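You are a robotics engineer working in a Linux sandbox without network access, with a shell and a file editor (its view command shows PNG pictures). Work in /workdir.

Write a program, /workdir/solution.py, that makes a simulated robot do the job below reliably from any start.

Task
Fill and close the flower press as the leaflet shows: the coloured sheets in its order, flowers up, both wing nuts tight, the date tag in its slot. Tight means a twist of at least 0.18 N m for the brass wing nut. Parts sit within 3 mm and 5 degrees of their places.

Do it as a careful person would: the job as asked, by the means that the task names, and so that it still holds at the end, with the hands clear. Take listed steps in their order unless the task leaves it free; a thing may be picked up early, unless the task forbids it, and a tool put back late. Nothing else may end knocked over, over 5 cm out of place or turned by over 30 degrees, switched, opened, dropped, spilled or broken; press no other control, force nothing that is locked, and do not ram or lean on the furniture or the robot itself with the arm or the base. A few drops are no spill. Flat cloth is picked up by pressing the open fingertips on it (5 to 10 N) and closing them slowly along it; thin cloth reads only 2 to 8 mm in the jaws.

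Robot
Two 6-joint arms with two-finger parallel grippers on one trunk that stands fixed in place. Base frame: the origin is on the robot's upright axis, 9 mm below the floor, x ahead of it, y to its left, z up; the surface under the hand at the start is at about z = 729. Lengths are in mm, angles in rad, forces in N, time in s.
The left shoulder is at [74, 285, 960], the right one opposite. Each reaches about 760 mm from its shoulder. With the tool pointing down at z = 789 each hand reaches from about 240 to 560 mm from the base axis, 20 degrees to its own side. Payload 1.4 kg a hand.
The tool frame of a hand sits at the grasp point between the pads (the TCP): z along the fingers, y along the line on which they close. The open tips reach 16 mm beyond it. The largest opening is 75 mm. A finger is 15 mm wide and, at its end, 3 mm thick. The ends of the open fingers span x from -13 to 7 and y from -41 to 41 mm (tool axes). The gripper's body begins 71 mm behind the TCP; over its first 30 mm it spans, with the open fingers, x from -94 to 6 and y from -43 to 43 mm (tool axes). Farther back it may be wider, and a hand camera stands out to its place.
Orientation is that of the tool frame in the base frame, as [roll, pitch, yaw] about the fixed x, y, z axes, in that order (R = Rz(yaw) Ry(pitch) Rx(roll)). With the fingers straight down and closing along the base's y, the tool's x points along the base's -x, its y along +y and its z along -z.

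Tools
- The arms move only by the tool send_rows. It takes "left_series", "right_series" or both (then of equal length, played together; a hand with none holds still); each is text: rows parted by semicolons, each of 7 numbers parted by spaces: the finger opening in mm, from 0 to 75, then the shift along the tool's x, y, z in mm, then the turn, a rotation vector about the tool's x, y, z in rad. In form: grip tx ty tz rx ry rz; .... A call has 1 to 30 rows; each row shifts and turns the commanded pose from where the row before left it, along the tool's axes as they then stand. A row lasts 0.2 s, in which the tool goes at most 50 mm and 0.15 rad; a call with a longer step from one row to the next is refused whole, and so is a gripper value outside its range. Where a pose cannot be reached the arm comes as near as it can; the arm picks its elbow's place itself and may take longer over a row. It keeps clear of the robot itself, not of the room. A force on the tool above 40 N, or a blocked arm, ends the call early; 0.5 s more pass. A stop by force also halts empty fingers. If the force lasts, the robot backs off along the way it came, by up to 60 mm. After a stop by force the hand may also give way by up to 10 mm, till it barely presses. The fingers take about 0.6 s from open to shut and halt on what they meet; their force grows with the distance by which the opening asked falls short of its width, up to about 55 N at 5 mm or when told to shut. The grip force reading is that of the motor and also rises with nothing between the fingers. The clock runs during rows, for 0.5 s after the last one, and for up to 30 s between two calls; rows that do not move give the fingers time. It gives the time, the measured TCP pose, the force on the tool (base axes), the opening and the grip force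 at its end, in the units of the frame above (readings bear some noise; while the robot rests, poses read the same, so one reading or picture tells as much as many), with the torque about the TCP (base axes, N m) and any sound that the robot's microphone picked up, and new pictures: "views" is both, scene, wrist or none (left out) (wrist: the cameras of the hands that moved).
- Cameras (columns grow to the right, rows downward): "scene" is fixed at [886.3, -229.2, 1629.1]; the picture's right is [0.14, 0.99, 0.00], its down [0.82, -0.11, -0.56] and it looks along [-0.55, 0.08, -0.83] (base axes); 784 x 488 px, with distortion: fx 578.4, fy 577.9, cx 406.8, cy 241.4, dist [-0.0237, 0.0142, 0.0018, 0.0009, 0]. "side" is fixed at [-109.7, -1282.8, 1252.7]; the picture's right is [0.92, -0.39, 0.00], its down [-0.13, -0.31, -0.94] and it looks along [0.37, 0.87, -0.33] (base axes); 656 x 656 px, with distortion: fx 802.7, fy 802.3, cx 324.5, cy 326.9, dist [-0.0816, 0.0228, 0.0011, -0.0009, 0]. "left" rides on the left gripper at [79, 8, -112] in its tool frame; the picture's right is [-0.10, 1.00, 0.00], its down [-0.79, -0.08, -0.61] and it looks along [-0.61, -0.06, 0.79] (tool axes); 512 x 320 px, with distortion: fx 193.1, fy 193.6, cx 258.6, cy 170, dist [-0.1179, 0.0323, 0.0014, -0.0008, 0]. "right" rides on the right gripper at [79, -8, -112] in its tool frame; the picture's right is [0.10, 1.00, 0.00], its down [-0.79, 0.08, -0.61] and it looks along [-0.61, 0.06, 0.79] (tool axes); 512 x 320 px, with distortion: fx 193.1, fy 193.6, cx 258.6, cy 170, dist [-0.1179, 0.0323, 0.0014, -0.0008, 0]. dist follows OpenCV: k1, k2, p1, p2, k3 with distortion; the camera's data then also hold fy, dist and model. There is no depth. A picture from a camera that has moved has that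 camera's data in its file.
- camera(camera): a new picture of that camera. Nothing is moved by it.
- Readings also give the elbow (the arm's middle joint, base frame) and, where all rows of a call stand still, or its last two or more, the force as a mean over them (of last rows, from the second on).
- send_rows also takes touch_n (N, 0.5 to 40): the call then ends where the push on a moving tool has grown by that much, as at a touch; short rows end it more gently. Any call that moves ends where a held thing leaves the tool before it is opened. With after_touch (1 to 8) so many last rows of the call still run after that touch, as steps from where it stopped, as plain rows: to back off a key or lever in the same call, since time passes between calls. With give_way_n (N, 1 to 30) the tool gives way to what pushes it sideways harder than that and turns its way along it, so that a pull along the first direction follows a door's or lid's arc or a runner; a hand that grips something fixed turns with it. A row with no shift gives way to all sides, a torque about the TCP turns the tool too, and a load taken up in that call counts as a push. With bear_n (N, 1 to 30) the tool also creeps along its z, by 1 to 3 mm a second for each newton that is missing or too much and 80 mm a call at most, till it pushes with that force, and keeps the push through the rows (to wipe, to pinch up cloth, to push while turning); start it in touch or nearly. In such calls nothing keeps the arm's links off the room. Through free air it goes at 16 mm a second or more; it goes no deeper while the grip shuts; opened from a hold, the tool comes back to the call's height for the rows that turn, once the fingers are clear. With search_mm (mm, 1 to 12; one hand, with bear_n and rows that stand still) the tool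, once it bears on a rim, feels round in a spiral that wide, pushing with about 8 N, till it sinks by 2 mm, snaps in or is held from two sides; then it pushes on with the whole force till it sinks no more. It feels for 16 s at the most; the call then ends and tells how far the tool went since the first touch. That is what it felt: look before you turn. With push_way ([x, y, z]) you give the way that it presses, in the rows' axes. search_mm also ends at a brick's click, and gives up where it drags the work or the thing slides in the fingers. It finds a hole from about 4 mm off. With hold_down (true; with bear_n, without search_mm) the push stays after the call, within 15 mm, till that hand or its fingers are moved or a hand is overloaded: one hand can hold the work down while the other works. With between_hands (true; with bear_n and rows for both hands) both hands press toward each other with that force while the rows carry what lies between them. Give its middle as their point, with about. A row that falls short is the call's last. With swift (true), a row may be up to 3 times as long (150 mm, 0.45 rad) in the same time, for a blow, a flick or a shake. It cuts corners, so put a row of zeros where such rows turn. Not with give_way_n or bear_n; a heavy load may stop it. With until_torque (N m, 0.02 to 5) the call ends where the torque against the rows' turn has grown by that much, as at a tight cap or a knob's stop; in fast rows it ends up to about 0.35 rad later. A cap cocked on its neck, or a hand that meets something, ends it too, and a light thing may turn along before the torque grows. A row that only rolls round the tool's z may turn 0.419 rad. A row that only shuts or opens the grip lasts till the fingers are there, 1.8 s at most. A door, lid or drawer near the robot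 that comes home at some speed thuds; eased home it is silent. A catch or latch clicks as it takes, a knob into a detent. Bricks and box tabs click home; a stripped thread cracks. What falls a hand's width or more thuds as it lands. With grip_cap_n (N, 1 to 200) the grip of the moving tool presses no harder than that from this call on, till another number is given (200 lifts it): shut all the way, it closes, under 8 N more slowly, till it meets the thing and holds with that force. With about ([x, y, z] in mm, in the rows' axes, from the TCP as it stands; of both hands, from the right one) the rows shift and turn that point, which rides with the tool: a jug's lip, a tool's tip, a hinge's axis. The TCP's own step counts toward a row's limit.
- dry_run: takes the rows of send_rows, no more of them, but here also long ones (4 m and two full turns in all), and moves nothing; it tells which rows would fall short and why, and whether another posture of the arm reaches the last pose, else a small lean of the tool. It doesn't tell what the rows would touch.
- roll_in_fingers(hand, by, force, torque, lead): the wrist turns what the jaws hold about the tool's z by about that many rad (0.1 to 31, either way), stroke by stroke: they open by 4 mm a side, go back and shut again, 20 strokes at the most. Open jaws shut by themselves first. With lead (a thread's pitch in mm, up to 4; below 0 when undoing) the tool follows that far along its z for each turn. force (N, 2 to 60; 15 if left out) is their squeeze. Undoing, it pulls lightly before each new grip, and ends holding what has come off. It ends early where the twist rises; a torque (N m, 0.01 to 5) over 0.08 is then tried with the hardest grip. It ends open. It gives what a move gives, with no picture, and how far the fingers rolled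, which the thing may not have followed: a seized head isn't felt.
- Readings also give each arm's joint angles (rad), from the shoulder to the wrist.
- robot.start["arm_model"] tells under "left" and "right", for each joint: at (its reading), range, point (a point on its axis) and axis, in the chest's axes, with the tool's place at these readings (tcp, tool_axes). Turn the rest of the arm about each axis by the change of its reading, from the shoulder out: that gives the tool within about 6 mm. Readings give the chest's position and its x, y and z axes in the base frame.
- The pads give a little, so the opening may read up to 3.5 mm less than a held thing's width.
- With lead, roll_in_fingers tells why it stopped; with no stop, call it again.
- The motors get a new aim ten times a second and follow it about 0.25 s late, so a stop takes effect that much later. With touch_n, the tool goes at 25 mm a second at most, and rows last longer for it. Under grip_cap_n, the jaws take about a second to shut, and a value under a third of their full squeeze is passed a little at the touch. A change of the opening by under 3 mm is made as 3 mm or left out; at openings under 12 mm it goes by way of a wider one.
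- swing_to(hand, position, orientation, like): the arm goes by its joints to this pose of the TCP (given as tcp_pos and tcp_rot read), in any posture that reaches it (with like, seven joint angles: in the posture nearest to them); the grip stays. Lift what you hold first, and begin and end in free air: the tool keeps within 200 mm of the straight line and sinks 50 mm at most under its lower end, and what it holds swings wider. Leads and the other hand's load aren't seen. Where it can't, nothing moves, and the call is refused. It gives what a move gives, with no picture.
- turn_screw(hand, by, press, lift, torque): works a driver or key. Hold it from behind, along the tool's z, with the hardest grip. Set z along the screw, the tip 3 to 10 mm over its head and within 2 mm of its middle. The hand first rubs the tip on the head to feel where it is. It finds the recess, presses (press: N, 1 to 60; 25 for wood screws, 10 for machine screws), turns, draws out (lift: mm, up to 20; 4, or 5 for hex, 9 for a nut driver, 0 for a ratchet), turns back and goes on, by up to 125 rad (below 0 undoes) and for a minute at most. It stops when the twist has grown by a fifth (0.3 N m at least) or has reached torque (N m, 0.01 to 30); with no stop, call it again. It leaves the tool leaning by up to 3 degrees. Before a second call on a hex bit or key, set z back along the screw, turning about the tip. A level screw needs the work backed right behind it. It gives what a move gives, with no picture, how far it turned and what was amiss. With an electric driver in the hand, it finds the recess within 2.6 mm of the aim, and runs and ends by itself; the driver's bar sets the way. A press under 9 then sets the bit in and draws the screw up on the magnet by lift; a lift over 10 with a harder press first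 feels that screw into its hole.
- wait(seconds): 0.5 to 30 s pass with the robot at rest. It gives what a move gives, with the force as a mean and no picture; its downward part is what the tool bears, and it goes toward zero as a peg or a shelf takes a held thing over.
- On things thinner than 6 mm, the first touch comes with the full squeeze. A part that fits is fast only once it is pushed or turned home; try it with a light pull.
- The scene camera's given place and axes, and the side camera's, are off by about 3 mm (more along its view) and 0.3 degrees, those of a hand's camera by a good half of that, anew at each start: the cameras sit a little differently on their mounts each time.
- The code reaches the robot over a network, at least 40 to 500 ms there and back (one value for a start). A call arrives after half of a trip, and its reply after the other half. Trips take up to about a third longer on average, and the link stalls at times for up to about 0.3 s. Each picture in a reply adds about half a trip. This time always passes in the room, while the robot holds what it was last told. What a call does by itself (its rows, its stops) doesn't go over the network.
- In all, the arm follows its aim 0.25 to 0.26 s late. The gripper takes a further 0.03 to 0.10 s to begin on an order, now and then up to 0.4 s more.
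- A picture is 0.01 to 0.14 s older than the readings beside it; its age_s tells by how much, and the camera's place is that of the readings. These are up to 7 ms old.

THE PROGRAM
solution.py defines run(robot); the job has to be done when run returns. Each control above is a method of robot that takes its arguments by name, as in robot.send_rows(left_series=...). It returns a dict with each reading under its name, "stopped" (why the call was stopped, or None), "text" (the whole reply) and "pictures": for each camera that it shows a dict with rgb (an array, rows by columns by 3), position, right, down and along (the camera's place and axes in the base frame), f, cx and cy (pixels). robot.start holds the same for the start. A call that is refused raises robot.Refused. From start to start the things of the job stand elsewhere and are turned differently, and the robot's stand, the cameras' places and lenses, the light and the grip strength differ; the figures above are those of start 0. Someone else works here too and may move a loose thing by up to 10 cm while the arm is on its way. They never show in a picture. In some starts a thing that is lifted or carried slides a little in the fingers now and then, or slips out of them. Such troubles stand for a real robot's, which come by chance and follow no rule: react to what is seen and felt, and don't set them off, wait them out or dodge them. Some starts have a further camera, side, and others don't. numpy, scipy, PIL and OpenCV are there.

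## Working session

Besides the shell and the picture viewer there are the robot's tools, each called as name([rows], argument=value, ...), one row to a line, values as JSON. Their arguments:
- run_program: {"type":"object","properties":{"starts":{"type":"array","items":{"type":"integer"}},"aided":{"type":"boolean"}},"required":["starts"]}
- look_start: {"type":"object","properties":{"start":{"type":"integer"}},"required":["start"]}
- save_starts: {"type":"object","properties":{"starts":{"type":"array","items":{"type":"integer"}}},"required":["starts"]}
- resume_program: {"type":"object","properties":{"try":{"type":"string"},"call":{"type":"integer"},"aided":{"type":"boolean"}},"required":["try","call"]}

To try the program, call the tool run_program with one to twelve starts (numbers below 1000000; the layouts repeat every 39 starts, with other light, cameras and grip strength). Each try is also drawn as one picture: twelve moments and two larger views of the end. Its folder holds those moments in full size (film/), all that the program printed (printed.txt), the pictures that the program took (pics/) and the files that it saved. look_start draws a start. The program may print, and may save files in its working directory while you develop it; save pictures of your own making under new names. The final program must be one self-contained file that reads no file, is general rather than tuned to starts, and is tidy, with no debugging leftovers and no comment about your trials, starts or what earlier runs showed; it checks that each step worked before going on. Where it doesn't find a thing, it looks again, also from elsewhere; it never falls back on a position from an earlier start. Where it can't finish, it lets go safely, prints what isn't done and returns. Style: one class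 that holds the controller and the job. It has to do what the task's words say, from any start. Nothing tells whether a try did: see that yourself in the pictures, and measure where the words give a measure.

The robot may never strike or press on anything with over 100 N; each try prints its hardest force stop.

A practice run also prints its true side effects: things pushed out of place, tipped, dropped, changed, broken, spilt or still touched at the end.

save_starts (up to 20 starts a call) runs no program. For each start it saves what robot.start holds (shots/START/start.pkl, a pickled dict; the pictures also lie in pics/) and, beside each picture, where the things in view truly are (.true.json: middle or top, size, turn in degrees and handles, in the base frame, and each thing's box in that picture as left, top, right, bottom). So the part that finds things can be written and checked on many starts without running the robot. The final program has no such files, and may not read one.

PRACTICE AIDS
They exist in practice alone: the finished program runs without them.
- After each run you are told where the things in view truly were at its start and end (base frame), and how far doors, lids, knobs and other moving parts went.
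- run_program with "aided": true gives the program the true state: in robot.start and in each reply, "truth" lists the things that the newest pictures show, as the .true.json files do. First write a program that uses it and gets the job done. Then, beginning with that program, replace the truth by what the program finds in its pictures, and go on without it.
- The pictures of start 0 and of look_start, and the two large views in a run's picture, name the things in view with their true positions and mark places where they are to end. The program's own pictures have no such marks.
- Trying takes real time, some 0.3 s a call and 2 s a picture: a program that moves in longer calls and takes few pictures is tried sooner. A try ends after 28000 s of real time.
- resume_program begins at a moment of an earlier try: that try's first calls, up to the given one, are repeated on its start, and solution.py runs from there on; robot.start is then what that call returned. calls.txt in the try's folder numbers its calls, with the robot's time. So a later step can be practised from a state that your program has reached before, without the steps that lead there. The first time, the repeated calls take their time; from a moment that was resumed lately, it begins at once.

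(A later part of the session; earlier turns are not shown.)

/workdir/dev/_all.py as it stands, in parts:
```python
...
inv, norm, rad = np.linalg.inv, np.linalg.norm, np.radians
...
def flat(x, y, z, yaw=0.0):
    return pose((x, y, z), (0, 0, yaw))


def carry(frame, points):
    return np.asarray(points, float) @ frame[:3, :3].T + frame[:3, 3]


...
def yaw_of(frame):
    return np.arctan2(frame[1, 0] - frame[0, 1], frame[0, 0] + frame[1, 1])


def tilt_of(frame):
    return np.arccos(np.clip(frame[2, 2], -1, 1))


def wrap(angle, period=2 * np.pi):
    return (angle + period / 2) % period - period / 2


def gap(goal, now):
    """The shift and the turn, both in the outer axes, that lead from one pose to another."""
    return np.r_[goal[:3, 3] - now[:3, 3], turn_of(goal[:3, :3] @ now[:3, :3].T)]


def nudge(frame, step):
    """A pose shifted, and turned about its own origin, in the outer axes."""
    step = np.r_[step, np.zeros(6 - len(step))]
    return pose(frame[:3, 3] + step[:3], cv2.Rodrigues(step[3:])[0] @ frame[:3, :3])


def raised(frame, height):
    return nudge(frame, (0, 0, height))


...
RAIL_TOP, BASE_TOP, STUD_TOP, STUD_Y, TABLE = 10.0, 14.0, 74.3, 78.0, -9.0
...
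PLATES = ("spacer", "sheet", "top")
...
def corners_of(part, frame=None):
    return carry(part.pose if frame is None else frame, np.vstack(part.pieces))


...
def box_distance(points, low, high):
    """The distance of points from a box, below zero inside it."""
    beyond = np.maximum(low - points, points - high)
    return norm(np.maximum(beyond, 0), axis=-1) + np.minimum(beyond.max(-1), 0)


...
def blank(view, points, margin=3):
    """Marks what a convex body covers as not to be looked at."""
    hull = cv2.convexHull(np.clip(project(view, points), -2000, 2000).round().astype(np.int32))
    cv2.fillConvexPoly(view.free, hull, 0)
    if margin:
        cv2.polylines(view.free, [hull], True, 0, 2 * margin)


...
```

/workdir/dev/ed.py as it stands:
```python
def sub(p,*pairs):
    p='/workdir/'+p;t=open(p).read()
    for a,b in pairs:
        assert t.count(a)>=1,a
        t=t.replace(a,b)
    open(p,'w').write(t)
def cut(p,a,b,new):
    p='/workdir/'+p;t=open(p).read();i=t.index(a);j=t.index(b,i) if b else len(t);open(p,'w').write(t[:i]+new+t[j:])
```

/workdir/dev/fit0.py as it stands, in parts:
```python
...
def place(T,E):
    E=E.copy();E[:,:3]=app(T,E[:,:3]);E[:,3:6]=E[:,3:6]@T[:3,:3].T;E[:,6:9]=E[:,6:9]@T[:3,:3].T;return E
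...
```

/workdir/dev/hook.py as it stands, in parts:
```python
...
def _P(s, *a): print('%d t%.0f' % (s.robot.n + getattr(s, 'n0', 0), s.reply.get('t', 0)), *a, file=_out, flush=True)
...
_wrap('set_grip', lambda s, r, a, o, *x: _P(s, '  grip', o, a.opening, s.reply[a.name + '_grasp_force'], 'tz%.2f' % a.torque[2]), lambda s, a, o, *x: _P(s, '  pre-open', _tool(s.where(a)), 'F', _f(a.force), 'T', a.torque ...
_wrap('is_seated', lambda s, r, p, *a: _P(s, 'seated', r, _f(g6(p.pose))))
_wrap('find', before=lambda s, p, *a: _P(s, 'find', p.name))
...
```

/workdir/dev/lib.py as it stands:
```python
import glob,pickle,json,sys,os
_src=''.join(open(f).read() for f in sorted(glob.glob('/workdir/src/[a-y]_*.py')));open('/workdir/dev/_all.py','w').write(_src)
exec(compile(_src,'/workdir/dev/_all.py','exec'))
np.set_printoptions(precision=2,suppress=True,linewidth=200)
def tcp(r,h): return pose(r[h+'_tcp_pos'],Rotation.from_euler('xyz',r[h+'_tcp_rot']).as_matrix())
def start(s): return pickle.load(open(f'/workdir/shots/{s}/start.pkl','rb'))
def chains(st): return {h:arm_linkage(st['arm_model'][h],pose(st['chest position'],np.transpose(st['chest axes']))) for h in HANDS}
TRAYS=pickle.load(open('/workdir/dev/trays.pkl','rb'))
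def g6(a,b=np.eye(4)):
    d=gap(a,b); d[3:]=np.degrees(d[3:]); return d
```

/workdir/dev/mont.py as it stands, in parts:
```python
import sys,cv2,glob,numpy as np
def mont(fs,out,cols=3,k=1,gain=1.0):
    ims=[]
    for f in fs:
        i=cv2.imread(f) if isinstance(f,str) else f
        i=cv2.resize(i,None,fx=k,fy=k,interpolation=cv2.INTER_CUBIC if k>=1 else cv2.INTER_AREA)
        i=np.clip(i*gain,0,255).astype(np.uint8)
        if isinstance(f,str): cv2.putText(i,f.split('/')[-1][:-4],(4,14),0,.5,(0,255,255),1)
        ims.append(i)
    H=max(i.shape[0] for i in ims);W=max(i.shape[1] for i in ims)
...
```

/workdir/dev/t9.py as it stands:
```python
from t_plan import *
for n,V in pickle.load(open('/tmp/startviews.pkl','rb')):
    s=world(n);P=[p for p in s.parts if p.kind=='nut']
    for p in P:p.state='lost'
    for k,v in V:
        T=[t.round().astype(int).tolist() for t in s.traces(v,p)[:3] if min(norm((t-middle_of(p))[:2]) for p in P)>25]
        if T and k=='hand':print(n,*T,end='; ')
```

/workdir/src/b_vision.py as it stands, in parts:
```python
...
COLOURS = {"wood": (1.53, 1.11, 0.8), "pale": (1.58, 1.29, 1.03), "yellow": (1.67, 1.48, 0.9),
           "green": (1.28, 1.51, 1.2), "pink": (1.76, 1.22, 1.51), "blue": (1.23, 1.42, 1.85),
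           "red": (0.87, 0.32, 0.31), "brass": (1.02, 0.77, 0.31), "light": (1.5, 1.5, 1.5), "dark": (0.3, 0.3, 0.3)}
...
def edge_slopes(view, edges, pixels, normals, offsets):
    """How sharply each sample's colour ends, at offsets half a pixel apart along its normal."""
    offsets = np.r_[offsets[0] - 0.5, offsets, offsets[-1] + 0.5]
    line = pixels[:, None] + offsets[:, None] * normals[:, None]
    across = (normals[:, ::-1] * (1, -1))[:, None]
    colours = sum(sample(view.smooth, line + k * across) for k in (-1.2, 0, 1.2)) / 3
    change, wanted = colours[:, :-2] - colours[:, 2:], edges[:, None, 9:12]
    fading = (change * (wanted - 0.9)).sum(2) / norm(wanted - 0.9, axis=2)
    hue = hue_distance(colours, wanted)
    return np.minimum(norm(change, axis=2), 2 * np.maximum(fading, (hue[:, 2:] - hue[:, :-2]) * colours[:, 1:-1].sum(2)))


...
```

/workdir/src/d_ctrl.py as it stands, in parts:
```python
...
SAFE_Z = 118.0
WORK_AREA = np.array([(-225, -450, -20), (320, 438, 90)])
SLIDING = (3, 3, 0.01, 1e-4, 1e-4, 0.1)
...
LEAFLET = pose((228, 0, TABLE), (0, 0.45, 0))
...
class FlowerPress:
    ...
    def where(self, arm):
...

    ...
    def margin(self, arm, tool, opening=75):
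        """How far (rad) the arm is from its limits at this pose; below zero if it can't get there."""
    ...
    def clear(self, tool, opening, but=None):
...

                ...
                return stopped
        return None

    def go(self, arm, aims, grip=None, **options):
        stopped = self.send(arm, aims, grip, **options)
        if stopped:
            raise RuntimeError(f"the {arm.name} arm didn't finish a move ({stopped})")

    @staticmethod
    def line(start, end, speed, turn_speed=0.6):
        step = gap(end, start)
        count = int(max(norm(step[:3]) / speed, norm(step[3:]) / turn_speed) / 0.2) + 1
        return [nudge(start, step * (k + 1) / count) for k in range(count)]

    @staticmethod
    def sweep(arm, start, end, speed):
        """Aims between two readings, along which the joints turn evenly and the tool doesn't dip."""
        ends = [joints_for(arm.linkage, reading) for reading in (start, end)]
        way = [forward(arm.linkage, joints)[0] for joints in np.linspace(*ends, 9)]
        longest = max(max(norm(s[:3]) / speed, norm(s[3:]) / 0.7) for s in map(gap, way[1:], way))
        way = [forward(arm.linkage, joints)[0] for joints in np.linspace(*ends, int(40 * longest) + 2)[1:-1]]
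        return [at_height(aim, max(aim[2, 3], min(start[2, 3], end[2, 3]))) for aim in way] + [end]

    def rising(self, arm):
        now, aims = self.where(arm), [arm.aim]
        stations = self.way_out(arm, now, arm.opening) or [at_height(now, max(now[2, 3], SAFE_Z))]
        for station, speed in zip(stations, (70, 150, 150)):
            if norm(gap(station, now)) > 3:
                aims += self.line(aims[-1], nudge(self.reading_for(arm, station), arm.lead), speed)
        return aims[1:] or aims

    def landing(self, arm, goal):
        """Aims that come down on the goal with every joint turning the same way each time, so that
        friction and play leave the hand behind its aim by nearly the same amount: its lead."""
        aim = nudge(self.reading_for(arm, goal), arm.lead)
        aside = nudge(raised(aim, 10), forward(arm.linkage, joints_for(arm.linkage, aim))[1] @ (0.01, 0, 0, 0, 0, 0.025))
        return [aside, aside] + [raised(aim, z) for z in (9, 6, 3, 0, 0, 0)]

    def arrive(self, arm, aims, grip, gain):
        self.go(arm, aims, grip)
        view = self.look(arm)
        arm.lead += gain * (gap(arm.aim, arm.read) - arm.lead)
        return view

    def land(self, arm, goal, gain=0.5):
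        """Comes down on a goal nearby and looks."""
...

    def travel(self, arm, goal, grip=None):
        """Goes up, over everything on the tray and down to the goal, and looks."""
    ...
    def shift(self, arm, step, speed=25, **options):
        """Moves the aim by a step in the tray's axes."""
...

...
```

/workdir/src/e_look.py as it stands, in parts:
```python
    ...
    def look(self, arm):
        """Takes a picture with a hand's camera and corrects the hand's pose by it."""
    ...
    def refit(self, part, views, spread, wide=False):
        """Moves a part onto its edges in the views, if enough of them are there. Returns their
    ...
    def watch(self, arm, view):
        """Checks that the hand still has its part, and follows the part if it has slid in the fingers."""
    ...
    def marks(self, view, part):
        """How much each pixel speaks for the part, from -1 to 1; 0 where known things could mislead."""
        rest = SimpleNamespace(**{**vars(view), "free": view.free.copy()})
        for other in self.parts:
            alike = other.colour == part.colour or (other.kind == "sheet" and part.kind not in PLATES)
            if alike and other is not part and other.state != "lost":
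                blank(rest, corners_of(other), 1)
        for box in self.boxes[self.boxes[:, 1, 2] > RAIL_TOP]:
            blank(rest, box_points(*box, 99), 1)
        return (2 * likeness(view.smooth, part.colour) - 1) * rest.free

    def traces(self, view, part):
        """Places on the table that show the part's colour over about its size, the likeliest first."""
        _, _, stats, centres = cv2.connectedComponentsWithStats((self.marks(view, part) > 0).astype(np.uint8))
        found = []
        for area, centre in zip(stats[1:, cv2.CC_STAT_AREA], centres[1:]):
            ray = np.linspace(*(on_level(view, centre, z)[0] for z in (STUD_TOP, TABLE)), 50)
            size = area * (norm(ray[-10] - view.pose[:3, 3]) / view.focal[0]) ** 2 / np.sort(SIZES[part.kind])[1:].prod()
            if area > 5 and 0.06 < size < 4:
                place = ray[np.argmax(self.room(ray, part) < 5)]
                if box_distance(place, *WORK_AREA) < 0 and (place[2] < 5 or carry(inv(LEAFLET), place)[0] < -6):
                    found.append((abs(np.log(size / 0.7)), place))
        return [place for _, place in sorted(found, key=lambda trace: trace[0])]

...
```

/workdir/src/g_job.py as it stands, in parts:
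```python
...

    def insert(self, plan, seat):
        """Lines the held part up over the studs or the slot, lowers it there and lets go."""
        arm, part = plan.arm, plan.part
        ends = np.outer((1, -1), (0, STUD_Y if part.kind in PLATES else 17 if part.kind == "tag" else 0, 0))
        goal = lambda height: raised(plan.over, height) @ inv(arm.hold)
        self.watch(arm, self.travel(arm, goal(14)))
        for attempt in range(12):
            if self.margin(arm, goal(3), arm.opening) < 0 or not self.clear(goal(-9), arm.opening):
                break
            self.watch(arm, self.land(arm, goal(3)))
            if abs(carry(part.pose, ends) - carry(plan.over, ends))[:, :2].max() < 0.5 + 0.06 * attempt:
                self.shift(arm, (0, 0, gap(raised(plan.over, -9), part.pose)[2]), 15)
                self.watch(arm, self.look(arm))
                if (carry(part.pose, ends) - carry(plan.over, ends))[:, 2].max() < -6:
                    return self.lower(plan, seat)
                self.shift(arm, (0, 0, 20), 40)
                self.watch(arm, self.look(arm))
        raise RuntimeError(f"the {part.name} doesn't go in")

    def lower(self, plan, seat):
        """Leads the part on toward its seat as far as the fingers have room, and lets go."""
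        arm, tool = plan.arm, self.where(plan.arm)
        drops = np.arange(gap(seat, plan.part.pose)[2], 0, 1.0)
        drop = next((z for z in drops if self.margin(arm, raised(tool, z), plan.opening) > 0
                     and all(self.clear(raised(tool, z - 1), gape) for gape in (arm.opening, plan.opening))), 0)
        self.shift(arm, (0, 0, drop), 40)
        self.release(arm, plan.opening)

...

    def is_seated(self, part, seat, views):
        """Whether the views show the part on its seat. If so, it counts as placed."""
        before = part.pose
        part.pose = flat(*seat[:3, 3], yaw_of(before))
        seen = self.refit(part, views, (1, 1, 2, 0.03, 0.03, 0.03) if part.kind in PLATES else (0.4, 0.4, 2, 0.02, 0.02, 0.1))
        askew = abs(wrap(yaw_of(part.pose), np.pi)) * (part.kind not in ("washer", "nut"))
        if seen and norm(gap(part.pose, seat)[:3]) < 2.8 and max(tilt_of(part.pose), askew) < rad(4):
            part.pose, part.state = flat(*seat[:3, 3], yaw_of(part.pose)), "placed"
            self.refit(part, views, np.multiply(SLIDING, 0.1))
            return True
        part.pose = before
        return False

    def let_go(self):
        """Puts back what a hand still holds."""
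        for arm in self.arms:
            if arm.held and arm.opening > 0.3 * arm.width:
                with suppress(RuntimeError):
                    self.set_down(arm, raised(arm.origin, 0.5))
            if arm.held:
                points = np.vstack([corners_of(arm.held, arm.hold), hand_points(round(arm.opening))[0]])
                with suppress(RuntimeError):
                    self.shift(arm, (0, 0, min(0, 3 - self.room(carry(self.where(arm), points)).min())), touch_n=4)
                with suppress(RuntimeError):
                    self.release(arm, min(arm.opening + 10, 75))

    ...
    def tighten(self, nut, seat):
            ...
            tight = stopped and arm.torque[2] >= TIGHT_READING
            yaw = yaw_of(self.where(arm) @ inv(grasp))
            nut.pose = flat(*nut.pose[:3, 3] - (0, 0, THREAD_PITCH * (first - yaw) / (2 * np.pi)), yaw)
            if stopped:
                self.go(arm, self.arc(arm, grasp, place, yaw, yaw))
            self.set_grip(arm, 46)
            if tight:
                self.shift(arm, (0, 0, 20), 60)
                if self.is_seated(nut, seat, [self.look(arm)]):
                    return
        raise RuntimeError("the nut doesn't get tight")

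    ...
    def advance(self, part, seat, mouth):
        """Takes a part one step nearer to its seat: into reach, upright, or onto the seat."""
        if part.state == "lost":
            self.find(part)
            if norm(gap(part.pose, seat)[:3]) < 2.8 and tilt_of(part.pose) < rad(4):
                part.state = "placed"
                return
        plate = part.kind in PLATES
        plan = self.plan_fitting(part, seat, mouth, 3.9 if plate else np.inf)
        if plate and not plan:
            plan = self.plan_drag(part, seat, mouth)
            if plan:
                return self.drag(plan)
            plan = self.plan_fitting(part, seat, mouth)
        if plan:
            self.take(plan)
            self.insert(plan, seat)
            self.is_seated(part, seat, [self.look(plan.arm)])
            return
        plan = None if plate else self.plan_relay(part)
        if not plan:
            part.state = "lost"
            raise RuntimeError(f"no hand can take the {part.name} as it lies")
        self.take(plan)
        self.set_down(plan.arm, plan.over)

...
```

```bash
cd /workdir/dev && cat > /tmp/e.py <<'EOF'
from ed import *
sub('src/b_vision.py',
("""    return np.minimum(norm(change, axis=2), 2 * np.maximum(fading, (hue[:, 2:] - hue[:, :-2]) * colours[:, 1:-1].sum(2)))
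""","""    slopes = np.minimum(norm(change, axis=2), 2 * np.maximum(fading, (hue[:, 2:] - hue[:, :-2]) * colours[:, 1:-1].sum(2)))
    # Shiny brass is bright or dark by turns, but always yellower than what lies behind it.
    return np.where((wanted == COLOURS["brass"]).all(2), change @ (0.15, 0.5, -0.8), slopes)
"""))
sub('src/d_ctrl.py',("WORK_AREA = np.array([(-225, -450, -20), (320, 438, 90)])",
"# Where a loose part can be: on or beside the tray, or on the press.\nWORK_AREAS = np.array([[(-210, -400, -20), (320, 400, 28)], [(-40, -110, 0), (40, 110, 90)]])"))
sub('src/e_look.py',("                if box_distance(place, *WORK_AREA) < 0 and (place[2] < 5 or carry(inv(LEAFLET), place)[0] < -6):\n",
"""                on_leaflet = place[2] > 5 and carry(inv(LEAFLET), place)[0] > -6
                if min(box_distance(place, *area) for area in WORK_AREAS) < 0 and not on_leaflet:
"""),
("blank(rest, corners_of(other), 1)","blank(rest, corners_of(other), 1 if other.colour == part.colour else 4)"))
cut('src/g_job.py',"    def insert(self","    def lower(self",'''    @staticmethod
    def lined_up(arm, tool, frame):
        """The tool pose near this one at which the held part has a pose; a slight tilt is let be."""
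        step = gap(frame, tool @ arm.hold)
        step[3:5] *= norm(step[3:5]) > 0.025
        return nudge(tool @ arm.hold, step) @ inv(arm.hold)

    def insert(self, plan, seat):
        """Lines the held part up over the studs or the slot, lowers it there and lets go."""
        arm, part = plan.arm, plan.part
        ends = np.outer((1, -1), (0, STUD_Y if part.kind in PLATES else 17 if part.kind == "tag" else 0, 0))
        off = lambda: carry(part.pose, ends) - carry(plan.over, ends)
        tool = self.lined_up(arm, plan.over @ plan.grasp, plan.over)
        self.watch(arm, self.travel(arm, raised(tool, 14)))
        for attempt in range(12):
            tool = self.lined_up(arm, tool, plan.over)
            if self.margin(arm, raised(tool, 3), arm.opening) < 0 or not self.clear(raised(tool, -9), arm.opening):
                break
            self.watch(arm, self.land(arm, raised(tool, 3)))
            if abs(off()[:, :2]).max() < 0.6 + 0.06 * attempt:
                self.shift(arm, (0, 0, -9 - off()[:, 2].mean()), 7)
                self.watch(arm, self.look(arm))
                if off()[:, 2].max() < -6:
                    return self.lower(plan, seat)
                self.shift(arm, (0, 0, 20), 40)
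                self.watch(arm, self.look(arm))
        raise RuntimeError(f"the {part.name} doesn't go in")

''')
cut('src/g_job.py',"    def is_seated(self","    def let_go(self",'''    @staticmethod
    def lies_at(part, seat):
        step = gap(part.pose, seat)
        askew = abs(wrap(yaw_of(part.pose), np.pi)) * (part.kind not in ("washer", "nut"))
        return norm(step[:2]) < 3 and abs(step[2]) < 3.5 and max(tilt_of(part.pose), askew) < rad(4)

    def is_seated(self, arm, part, seat):
        """Whether the hand's camera shows the part on its seat. If so, it counts as placed."""
        before = part.pose, part.state
        part.pose, part.state = flat(*seat[:3, 3], yaw_of(part.pose)), "held"
        views = [self.look(arm)]
        spread = (1, 1, 2, 0.03, 0.03, 0.03) if part.kind in PLATES else (0.4, 0.4, 2, 0.02, 0.02, 0.1)
        if self.refit(part, views, spread) and self.lies_at(part, seat):
            part.pose, part.state = flat(*seat[:3, 3], yaw_of(part.pose)), "placed"
            self.refit(part, views, np.multiply(SLIDING, 0.1))
            return True
        part.pose, part.state = before
        return False

''')
sub('src/g_job.py',("self.is_seated(nut, seat, [self.look(arm)])","self.is_seated(arm, nut, seat)"),
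("self.is_seated(part, seat, [self.look(plan.arm)])","self.is_seated(plan.arm, part, seat)"),
("            if norm(gap(part.pose, seat)[:3]) < 2.8 and tilt_of(part.pose) < rad(4):\n","            if self.lies_at(part, seat):\n"))
sub('dev/hook.py',("lambda s, r, p, *a: _P(s, 'seated'","lambda s, r, _, p, *a: _P(s, 'seated'"))
EOF
python3 /tmp/e.py 2>&1 || PYTHONPATH=. python3 /tmp/e.py; OMP_NUM_THREADS=1 python3 t9.py; ./build.sh dev/hook.py
```

```text
Traceback (most recent call last):
  File "/tmp/e.py", line 1, in <module>
    from ed import *
ModuleNotFoundError: No module named 'ed'
0 [134, -32, 5]; 3 [126, -42, 5]; 3 [132, -26, 5]; 5 [129, -39, 5]; 6 [-182, 50, 3]; 9 [-124, 165, 18]; 9 [-153, 278, 17]; 10 [134, -39, 5]; 13 [126, 41, 11]; 13 [133, -6, 5]; 14 [113, -30, 18]; 14 [132, 11, 11]; 15 [-34, -63, 17]; 17 [-154, 286, 11]; 18 [132, -21, 5]; 20 [-124, 162, 18]; 21 [51, 38, 5]; 21 [131, -37, 5]; 23 [131, -21, 5] [198, 15, 27]; 24 [-152, 279, 17]; 25 [132, 38, 5]; 26 [133, 3, 5]; 28 [130, 61, 5] [197, 59, 27] [131, -11, 5]; 29 [135, -15, 5]; 30 [-63, 280, 15] [-152, 180, 18]; 31 [131, -36, 5]; 32 [-84, -287, 10]; 32 [-153, 278, 17]; 33 [122, -54, 15]; 33 [198, -33, 27] [132, -61, 11]; 35 [132, 61, 5]; 35 [128, -38, 5]; 36 [132, -43, 6] [55, -34, 10] [121, 45, 15]; 36 [129, -38, 5]; 38 [129, -36, 5]; 1577 solution.py
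```

run_program(starts=[39,44,45,46])

```text
start 39: the program ran to its end; ended at 867 s after 483 calls; force stops 0; side effects: none; picture: runs/016_start39/film.png
truly, at the start (base frame, mm): corrugated spacer middle [305.0, 81.0, 738.0], turned -94.0 degrees; daisy blotter sheet middle [447.0, -422.0, 737.0], turned -94.0 degrees; corrugated spacer middle [395.0, 74.0, 738.0], turned -94.0 degrees; violet blotter sheet middle [268.0, -408.0, 737.0], turned -94.0 degrees; corrugated spacer middle [485.0, 67.0, 738.0], turned -94.0 degrees; poppy blotter sheet middle [537.0, -428.0, 737.0], turned -94.0 degrees; corrugated spacer middle [574.0, 60.0, 738.0], turned -94.0 degrees; fern blotter sheet middle [357.0, -415.0, 737.0], turned -94.0 degrees; corrugated spacer middle [494.0, -179.0, 738.0], turned -94.0 degrees; flower press top middle [575.0, -186.0, 742.0], turned -94.0 degrees; brass washer middle [300.0, -109.0, 736.0], turned -94.0 degrees; brass washer middle [292.0, -219.0, 736.0], turned -94.0 degrees; date tag middle [296.0, -164.0, 751.0], turned -94.0 degrees; brass wing nut middle [338.0, -287.0, 733.0], turned -44.0 degrees; brass wing nut middle [350.0, -165.0, 733.0], turned -20.0 degrees; badge press ram middle [388.0, 375.0, 850.0], slid to -0.0 (shut 0.0, open 52.0)
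truly, at the end (base frame, mm): corrugated spacer middle [408.0, -173.0, 742.0], turned -95.0 degrees; daisy blotter sheet middle [408.0, -173.0, 745.0], turned -95.0 degrees; corrugated spacer middle [408.0, -173.0, 748.0], turned -95.0 degrees; violet blotter sheet middle [409.0, -173.0, 750.0], turned -95.0 degrees; corrugated spacer middle [408.0, -174.0, 753.0], turned -95.0 degrees; poppy blotter sheet middle [409.0, -173.0, 756.0], turned -95.0 degrees; corrugated spacer middle [410.0, -174.0, 765.0], turned -95.0 degrees; fern blotter sheet middle [409.0, -173.0, 762.0], turned -95.0 degrees; corrugated spacer middle [410.0, -172.0, 759.0], turned -95.0 degrees; flower press top middle [410.0, -172.0, 773.0], turned -95.0 degrees; brass washer middle [415.0, -96.0, 780.0], turned -93.0 degrees; brass washer middle [403.0, -250.0, 780.0], turned -95.0 degrees; date tag middle [296.0, -164.0, 751.0], turned -94.0 degrees; brass wing nut middle [338.0, -287.0, 733.0], turned -44.0 degrees; brass wing nut middle [355.0, -167.0, 733.0], turned -17.0 degrees; badge press lever middle [373.0, 376.0, 1064.0], turned to -0.0 degrees (shut 0.0, open 70.0)
truly, parts that move: badge press ram slides from 0 (shut) to 52 (open) mm: -0 at the start, -0 to -0 on the way, -0 at the end; badge press lever turns from 0 (shut) to 70 (open) degrees: -0 at the start, -0 to -0 on the way, -0 at the end
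Trying again: the nut doesn't lie in the fingers as it should.
Trying again: the nut doesn't lie in the fingers as it should.
Trying again: the nut isn't where it was.
Trying again: the nut isn't where it was.
Trying again: the nut doesn't lie in the fingers as it should.
Trying again: the nut isn't where it was.
Trying again: the nut isn't where it was.
Trying again: the nut isn't where it was.
Trying again: the nut isn't where it was.
Trying again: the nut isn't where it was.
Stopped: the nut can't be put in its place. Not done: nut, nut, tag.
calls 483 real 903 s, of it robot 867 s

start 44: the program ran to its end; ended at 32 s after 10 calls; force stops 0; side effects: none; picture: runs/016_start44/film.png
truly, at the start (base frame, mm): corrugated spacer middle [403.0, 107.0, 751.0], turned -96.0 degrees; daisy blotter sheet middle [534.0, -399.0, 750.0], turned -96.0 degrees; corrugated spacer middle [493.0, 98.0, 751.0], turned -96.0 degrees; violet blotter sheet middle [355.0, -381.0, 750.0], turned -96.0 degrees; corrugated spacer middle [583.0, 89.0, 751.0], turned -96.0 degrees; poppy blotter sheet middle [623.0, -407.0, 750.0], turned -96.0 degrees; corrugated spacer middle [672.0, 80.0, 751.0], turned -96.0 degrees; fern blotter sheet middle [444.0, -390.0, 750.0], turned -96.0 degrees; corrugated spacer middle [586.0, -158.0, 751.0], turned -96.0 degrees; flower press top middle [668.0, -166.0, 755.0], turned -96.0 degrees; brass washer middle [395.0, -83.0, 749.0], turned -96.0 degrees; brass washer middle [384.0, -193.0, 749.0], turned -96.0 degrees; date tag middle [389.0, -138.0, 764.0], turned -96.0 degrees; brass wing nut middle [423.0, -167.0, 746.0], turned 87.0 degrees; brass wing nut middle [341.0, -177.0, 746.0], turned -167.0 degrees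; flower press base middle [501.0, -149.0, 776.0], turned -96.0 degrees
truly, at the end (base frame, mm): corrugated spacer middle [403.0, 107.0, 751.0], turned -96.0 degrees; daisy blotter sheet middle [534.0, -399.0, 750.0], turned -96.0 degrees; corrugated spacer middle [493.0, 98.0, 751.0], turned -96.0 degrees; violet blotter sheet middle [355.0, -381.0, 750.0], turned -96.0 degrees; corrugated spacer middle [583.0, 89.0, 751.0], turned -96.0 degrees; poppy blotter sheet middle [623.0, -407.0, 750.0], turned -96.0 degrees; corrugated spacer middle [672.0, 80.0, 751.0], turned -96.0 degrees; fern blotter sheet middle [444.0, -390.0, 750.0], turned -96.0 degrees; corrugated spacer middle [586.0, -158.0, 751.0], turned -96.0 degrees; flower press top middle [668.0, -166.0, 755.0], turned -96.0 degrees; brass washer middle [395.0, -83.0, 749.0], turned -96.0 degrees; brass washer middle [384.0, -193.0, 749.0], turned -96.0 degrees; date tag middle [389.0, -138.0, 764.0], turned -96.0 degrees; brass wing nut middle [423.0, -167.0, 746.0], turned 87.0 degrees; brass wing nut middle [341.0, -177.0, 746.0], turned -167.0 degrees; badge press lever middle [478.0, 401.0, 1077.0], turned to -0.0 degrees (shut 0.0, open 70.0)
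truly, parts that move: badge press lever turns from 0 (shut) to 70 (open) degrees: -0 at the start, -0 to -0 on the way, -0 at the end
Stopped: the left arm didn't finish a move (out of reach). Not done: spacer, pink sheet, spacer, yellow sheet, spacer, blue sheet, spacer, green sheet, spacer, top, washer, washer, nut, nut, tag.
calls 10 real 19 s, of it robot 19 s

start 45: the program ran to its end; ended at 846 s after 255 calls; force stops 0; side effects: none; picture: runs/016_start45/film.png
truly, at the start (base frame, mm): corrugated spacer middle [260.0, 209.0, 745.0], turned -84.0 degrees; daisy blotter sheet middle [487.0, -260.0, 744.0], turned -84.0 degrees; corrugated spacer middle [349.0, 218.0, 745.0], turned -84.0 degrees; violet blotter sheet middle [308.0, -278.0, 744.0], turned -84.0 degrees; corrugated spacer middle [439.0, 227.0, 745.0], turned -84.0 degrees; poppy blotter sheet middle [577.0, -252.0, 744.0], turned -84.0 degrees; corrugated spacer middle [529.0, 236.0, 745.0], turned -84.0 degrees; fern blotter sheet middle [398.0, -269.0, 744.0], turned -84.0 degrees; corrugated spacer middle [491.0, -14.0, 745.0], turned -84.0 degrees; flower press top middle [573.0, -6.0, 749.0], turned -84.0 degrees; brass washer middle [289.0, 21.0, 743.0], turned -84.0 degrees; brass washer middle [300.0, -88.0, 743.0], turned -84.0 degrees; date tag middle [294.0, -33.0, 758.0], turned -84.0 degrees; brass wing nut middle [189.0, 123.0, 731.0], turned -178.0 degrees; brass wing nut middle [225.0, 39.0, 740.0], turned -42.0 degrees; flower press base middle [407.0, -22.0, 770.0], turned -84.0 degrees
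truly, at the end (base frame, mm): corrugated spacer middle [260.0, 209.0, 745.0], turned -84.0 degrees; daisy blotter sheet middle [487.0, -260.0, 744.0], turned -84.0 degrees; corrugated spacer middle [349.0, 218.0, 745.0], turned -84.0 degrees; violet blotter sheet middle [308.0, -278.0, 744.0], turned -84.0 degrees; corrugated spacer middle [439.0, 227.0, 745.0], turned -84.0 degrees; poppy blotter sheet middle [577.0, -252.0, 744.0], turned -84.0 degrees; corrugated spacer middle [529.0, 236.0, 745.0], turned -84.0 degrees; fern blotter sheet middle [398.0, -269.0, 744.0], turned -84.0 degrees; corrugated spacer middle [491.0, -14.0, 745.0], turned -84.0 degrees; flower press top middle [573.0, -6.0, 749.0], turned -84.0 degrees; brass washer middle [289.0, 21.0, 743.0], turned -84.0 degrees; brass washer middle [300.0, -88.0, 743.0], turned -84.0 degrees; date tag middle [294.0, -33.0, 758.0], turned -84.0 degrees; brass wing nut middle [189.0, 123.0, 731.0], turned -178.0 degrees; brass wing nut middle [225.0, 39.0, 740.0], turned -42.0 degrees; badge press lever middle [275.0, 512.0, 1071.0], turned to -0.0 degrees (shut 0.0, open 70.0)
truly, parts that move: badge press lever turns from 0 (shut) to 70 (open) degrees: -0 at the start, -0 to -0 on the way, -0 at the end; badge press ram slides from 0 (shut) to 52 (open) mm: -0 at the start, -0 to -0 on the way, -0 at the end
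Stopped: the nut is nowhere to be seen. Not done: spacer, pink sheet, spacer, yellow sheet, spacer, blue sheet, spacer, green sheet, spacer, top, washer, washer, nut, nut, tag.
calls 255 real 560 s, of it robot 527 s

start 46: the program ran to its end; ended at 504 s after 189 calls; force stops 0; side effects: none; picture: runs/016_start46/film.png
truly, at the start (base frame, mm): corrugated spacer middle [288.0, 141.0, 739.0], turned -85.0 degrees; daisy blotter sheet middle [506.0, -333.0, 738.0], turned -85.0 degrees; corrugated spacer middle [377.0, 148.0, 739.0], turned -85.0 degrees; violet blotter sheet middle [327.0, -348.0, 738.0], turned -85.0 degrees; corrugated spacer middle [467.0, 155.0, 739.0], turned -85.0 degrees; poppy blotter sheet middle [596.0, -326.0, 738.0], turned -85.0 degrees; corrugated spacer middle [557.0, 162.0, 739.0], turned -85.0 degrees; fern blotter sheet middle [416.0, -340.0, 738.0], turned -85.0 degrees; corrugated spacer middle [514.0, -87.0, 739.0], turned -85.0 degrees; flower press top middle [596.0, -80.0, 743.0], turned -85.0 degrees; brass washer middle [313.0, -48.0, 738.0], turned -85.0 degrees; brass washer middle [321.0, -157.0, 738.0], turned -85.0 degrees; date tag middle [317.0, -103.0, 752.0], turned -85.0 degrees; brass wing nut middle [261.0, -181.0, 735.0], turned -175.0 degrees; brass wing nut middle [364.0, -40.0, 735.0], turned -7.0 degrees; flower press base middle [430.0, -94.0, 764.0], turned -85.0 degrees
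truly, at the end (base frame, mm): corrugated spacer middle [428.0, -93.0, 743.0], turned -85.0 degrees; daisy blotter sheet middle [429.0, -94.0, 746.0], turned -85.0 degrees; corrugated spacer middle [429.0, -93.0, 749.0], turned -85.0 degrees; violet blotter sheet middle [477.0, -89.0, 747.0], turned -85.0 degrees; corrugated spacer middle [467.0, 155.0, 739.0], turned -85.0 degrees; poppy blotter sheet middle [596.0, -326.0, 738.0], turned -85.0 degrees; corrugated spacer middle [557.0, 162.0, 739.0], turned -85.0 degrees; fern blotter sheet middle [416.0, -340.0, 738.0], turned -85.0 degrees; corrugated spacer middle [514.0, -86.0, 739.0], turned -84.0 degrees; flower press top middle [596.0, -80.0, 743.0], turned -85.0 degrees; brass washer middle [313.0, -48.0, 738.0], turned -85.0 degrees; brass washer middle [321.0, -157.0, 738.0], turned -85.0 degrees; date tag middle [317.0, -103.0, 752.0], turned -85.0 degrees; brass wing nut middle [261.0, -181.0, 735.0], turned -175.0 degrees; brass wing nut middle [364.0, -40.0, 735.0], turned -7.0 degrees; badge press lever middle [309.0, 443.0, 1065.0], turned to -0.0 degrees (shut 0.0, open 70.0)
truly, parts that move: badge press lever turns from 0 (shut) to 70 (open) degrees: -0 at the start, -0 to -0 on the way, -0 at the end
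  STOP 107 stopped in row 20 (right hand): the held thing left the tool; the commanded pose is now the measured one
Trying again: the right arm didn't finish a move (stopped in row 20 (right hand): the held thing left the tool; the commanded pose is now the measured one).
Trying again: the fingers didn't close on the yellow sheet as they should.
Trying again: no hand can take the yellow sheet as it lies.
Trying again: no hand can take the yellow sheet as it lies.
Trying again: no hand can take the yellow sheet as it lies.
Trying again: no hand can take the yellow sheet as it lies.
Trying again: no hand can take the yellow sheet as it lies.
Trying again: no hand can take the yellow sheet as it lies.
Trying again: no hand can take the yellow sheet as it lies.
Trying again: no hand can take the yellow sheet as it lies.
Stopped: the yellow sheet can't be put in its place. Not done: yellow sheet, spacer, blue sheet, spacer, green sheet, spacer, top, washer, washer, nut, nut, tag.
calls 189 real 482 s, of it robot 382 s
```

```bash
cd /workdir/runs/016_start39 && grep -n "=====" dbg.txt; awk '/===== nut/{f=1} f' dbg.txt | head -75 | cut -c1-170
```

```text
36:26 t70 ===== spacer
71:47 t103 ===== pink sheet
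109:71 t141 ===== spacer
150:98 t181 ===== yellow sheet
187:122 t220 ===== spacer
258:166 t281 ===== blue sheet
302:194 t323 ===== spacer
334:213 t349 ===== green sheet
380:242 t389 ===== spacer
434:283 t471 ===== top
475:309 t509 ===== washer
513:333 t544 ===== washer
560:363 t586 ===== nut
363 t586 ===== nut
363 t586 approach right nut [-61.9 3.7 18.9 -14.7 24.0 0.0] 25.5 
365 t592  look r [-62.1 8.2 47.0 -14.2 23.3 -0.8] n248 0.93 inn [0.7 0.9 -0.2] o25.2 F [-0.9 0.4 1.9] tz-0.02
365 t592    refit nut [-57.2 2.8 -0.1 -0.0 0.0 73.5] n23 0.75 step [1.9 -0.2 0.0 -0.0 0.0 -1.8]
367 t594  look r [-59.5 4.4 36.6 -16.4 24.0 -0.1] n208 0.88 inn [1.1 -0.2 -0.2] o25.2 F [-0.9 -0.6 2.8] tz0.01
367 t594    refit nut [-57.2 3.0 -0.1 -0.0 0.0 75.4] n23 0.74 step [0.0 0.2 -0.0 -0.0 0.0 1.9]
367 t594   shift [0.0 0.0 -17.7]
369 t598   grip 0 11.1 21.6 tz0.00
370 t598  look r [-59.7 3.9 17.4 -16.6 23.8 -0.0] n167 0.87 inn [-1.3 0.0 0.1] o11.1 F [-0.8 0.2 0.6] tz0.00
370 t598   shift [0.0 0.0 20.0]
372 t600  look r [-59.0 3.9 35.6 -16.6 24.0 0.0] n202 0.88 inn [0.6 -0.1 -0.7] o11.1 F [1.6 1.1 -3.4] tz-0.01
372 t600    refit nut [-56.5 3.2 18.2 -0.1 -0.1 73.4] n13 0.56 step [-0.0 0.0 -0.1 0.0 -0.0 -0.0]
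372 t600    refitW nut [-56.5 3.2 18.2 -0.1 -0.1 73.4] n14 0.58 step [-0.2 0.0 0.1 0.1 0.4 -0.1]
374 t604  look r [-58.9 3.0 44.1 -14.7 24.5 0.3] n217 0.90 inn [-0.2 0.2 0.7] o11.1 F [-1.2 0.4 2.5] tz-0.05
376 t607  look r [-58.0 3.0 29.6 -14.7 24.1 0.1] n186 0.81 inn [1.7 -0.1 -0.1] o11.1 F [0.4 0.5 1.5] tz-0.07
376 t607   shift [0.0 0.0 -11.7]
377 t608   pre-open [-58.2 3.1 17.5 -14.7 24.1 0.2] F [-0.8 -0.1 3.0] T [-0.04  0.01 -0.04]
378 t609   grip 21.1 21.0 0.0 tz-0.04
378 t609   shift [0.0 0.0 20.0]
379 t611 find nut
381 t617  look r [-54.3 -8.7 84.6 -90.0 0.5 -0.5] n230 0.94 inn [-1.0 -0.4 -0.3] o75.0 F [-1.2 1.3 1.0] tz-0.01
384 t625  look r [-58.1 13.2 85.3 90.0 0.1 0.0] n237 0.94 inn [-0.4 -0.3 -0.3] o75.0 F [-1.5 0.0 2.2] tz-0.01
384 t625   traces [-58.6 1.5 4.6]
384 t625   traces [-57.8 2.7 4.6] [-16.0 187.4 9.7]
384 t625    refit nut [-58.6 3.1 -0.1 0.0 0.0 77.7] n82 0.82 step [-0.0 0.6 0.0 -0.0 0.0 1.4]
384 t625 recognise True nut [-58.6 3.1 -0.1 0.0 0.0 77.7] tilt 0
384 t625 approach right nut [-61.3 3.7 18.9 -12.3 24.0 0.0] 25.5 
386 t632  look r [-60.7 5.9 45.5 -12.2 22.7 -0.6] n243 0.90 inn [0.2 0.5 -0.0] o25.2 F [0.2 1.3 1.5] tz-0.03
386 t632    refit nut [-57.6 2.7 -0.1 0.0 0.0 77.2] n24 0.73 step [1.0 -0.4 0.0 -0.0 0.0 -0.4]
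388 t635  look r [-62.2 3.4 35.8 -12.7 24.0 -0.0] n221 0.89 inn [-0.1 -0.3 -0.1] o25.2 F [-1.5 0.4 1.5] tz-0.01
388 t635    refit nut [-58.4 3.3 -0.1 0.0 0.0 77.5] n14 0.67 step [-0.8 0.7 -0.0 -0.0 0.0 0.3]
390 t637  look r [-60.0 3.0 37.3 -12.5 24.2 0.0] n220 0.90 inn [0.2 -0.1 -0.2] o25.2 F [-1.3 -0.1 1.3] tz-0.01
390 t637    refit nut [-57.3 2.9 -0.1 -0.0 0.0 77.3] n17 0.71 step [1.1 -0.4 0.0 -0.0 0.0 -0.2]
390 t637   shift [0.0 0.0 -18.4]
392 t641   grip 0 10.9 21.9 tz0.01
393 t641  look r [-59.4 4.0 17.6 -12.4 24.2 -0.0] n173 0.89 inn [0.3 -1.0 -0.0] o10.9 F [0.7 -0.1 2.3] tz0.01
393 t641   shift [0.0 0.0 20.0]
395 t643  look r [-61.0 2.7 35.9 -12.4 24.4 -0.1] n211 0.88 inn [0.1 -0.5 -0.5] o10.9 F [-0.3 0.0 -3.0] tz0.02
395 t643    refit nut [-58.8 2.3 18.3 -0.1 -0.2 77.6] n11 0.45 step [0.0 0.0 0.0 -0.0 0.1 0.0]
395 t643    refitW nut [-58.8 2.3 18.3 -0.1 -0.2 77.6] n11 0.48 step [-0.3 0.1 0.2 0.1 0.5 0.0]
397 t647  look r [-60.7 5.3 43.1 -12.5 24.3 -0.1] n235 0.92 inn [-0.1 1.1 0.1] o10.9 F [1.5 0.5 1.7] tz-0.03
399 t649  look r [-58.3 3.5 31.1 -12.7 24.2 0.1] n199 0.85 inn [1.0 -0.3 -0.0] o10.9 F [-0.7 0.3 1.7] tz-0.05
399 t649   shift [0.0 0.0 -13.0]
400 t651   pre-open [-58.8 3.5 18.8 -12.7 24.2 0.2] F [-1.4 0.9 2.3] T [-0.02  0.03 -0.04]
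401 t652   grip 20.9 21.0 0.2 tz0.00
401 t652   shift [0.0 0.0 20.0]
402 t654 find nut
404 t660  look r [-55.3 -10.1 85.2 -89.9 1.0 -1.0] n228 0.95 inn [-0.7 -0.3 0.0] o74.5 F [-0.4 1.0 1.9] tz-0.05
407 t668  look r [-58.1 13.0 83.6 89.7 0.2 -0.0] n235 0.94 inn [-0.4 0.1 -0.1] o74.5 F [-0.8 -0.3 2.1] tz-0.02
407 t668   traces [-57.7 1.8 4.6]
407 t668   traces [-57.1 3.2 4.6] [-17.8 187.5 9.7] [-40.6 186.7 9.7]
407 t668    refit nut [-58.1 3.0 -0.1 -0.0 0.0 76.7] n89 0.90 step [-0.1 -0.2 0.0 -0.0 0.0 -0.5]
407 t668 recognise True nut [-58.1 3.0 -0.1 -0.0 0.0 76.7] tilt 0
407 t668 approach right nut [-60.9 3.7 18.9 -13.3 24.0 0.0] 25.5 
409 t676  look r [-61.3 7.8 46.4 -13.0 22.9 -0.6] n251 0.94 inn [0.2 0.6 -0.4] o26.0 F [-1.7 -0.3 0.8] tz-0.01
409 t676    refit nut [-55.9 2.7 -0.1 -0.0 0.0 75.0] n22 0.68 step [2.2 -0.3 0.0 -0.0 0.0 -1.7]
411 t678  look r [-59.0 2.8 36.4 -15.1 24.0 -0.3] n214 0.89 inn [-0.0 -0.0 0.2] o26.0 F [-1.3 -0.4 2.1] tz-0.05
411 t678    refit nut [-55.9 2.7 -0.1 -0.0 0.0 75.0] n15 0.55 step [-0.4 0.1 -0.0 -0.0 0.0 -0.1]
411 t678 !! approach the nut isn't where it was
411 t678 find nut
413 t684  look r [-54.2 -10.7 86.1 -90.3 1.2 -0.6] n233 0.94 inn [-0.8 -0.6 -0.0] o74.5 F [-0.6 0.4 2.1] tz-0.02
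416 t692  look r [-57.2 13.1 84.4 90.1 0.1 0.5] n241 0.96 inn [-0.0 -0.7 -0.3] o74.5 F [0.1 -0.2 0.9] tz-0.02
416 t692   traces [-57.9 1.9 4.6]
416 t692   traces [-57.0 3.0 4.6] [-25.3 187.2 9.7] [-3.9 187.4 9.7]
416 t692    refit nut [-57.8 3.3 -0.0 0.0 0.0 78.3] n84 0.84 step [0.4 0.3 0.0 -0.0 0.0 0.7]
416 t692 recognise True nut [-57.8 3.3 -0.0 0.0 0.0 78.3] tilt 0
416 t692 approach right nut [-60.5 3.9 18.9 -11.7 24.0 0.0] 25.5 
418 t700  look r [-60.0 8.8 46.8 -11.4 22.9 -0.9] n252 0.93 inn [0.2 0.6 -0.1] o26.0 F [-1.3 -0.6 1.5] tz0.01
418 t700    refit nut [-56.1 3.2 -0.0 0.0 0.0 75.3] n24 0.69 step [1.7 -0.1 0.0 -0.0 0.0 -3.1]
420 t702  look r [-59.5 2.6 34.5 -14.8 23.8 0.1] n212 0.89 inn [0.2 0.0 -0.1] o26.0 F [-1.7 0.0 1.7] tz0.03
420 t702    refit nut [-56.1 3.2 -0.0 0.0 0.0 75.3] n13 0.51 step [-0.6 0.2 -0.0 -0.0 0.0 1.9]
420 t702 !! approach the nut isn't where it was
420 t702 find nut
422 t708  look r [-56.7 -11.9 84.7 -90.3 1.3 -0.6] n228 0.94 inn [-0.9 -0.6 -0.1] o74.8 F [-0.5 0.8 1.6] tz-0.06
425 t716  look r [-54.7 13.8 86.3 90.0 0.2 0.4] n248 0.96 inn [-0.4 -0.0 -0.0] o74.8 F [-0.4 -0.6 1.8] tz-0.03
```

```bash
cd /workdir/dev && OMP_NUM_THREADS=1 python3 ov.py 016_39 z30 365 367 372 384 395 411 418 420
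```

```text
(no output)
```

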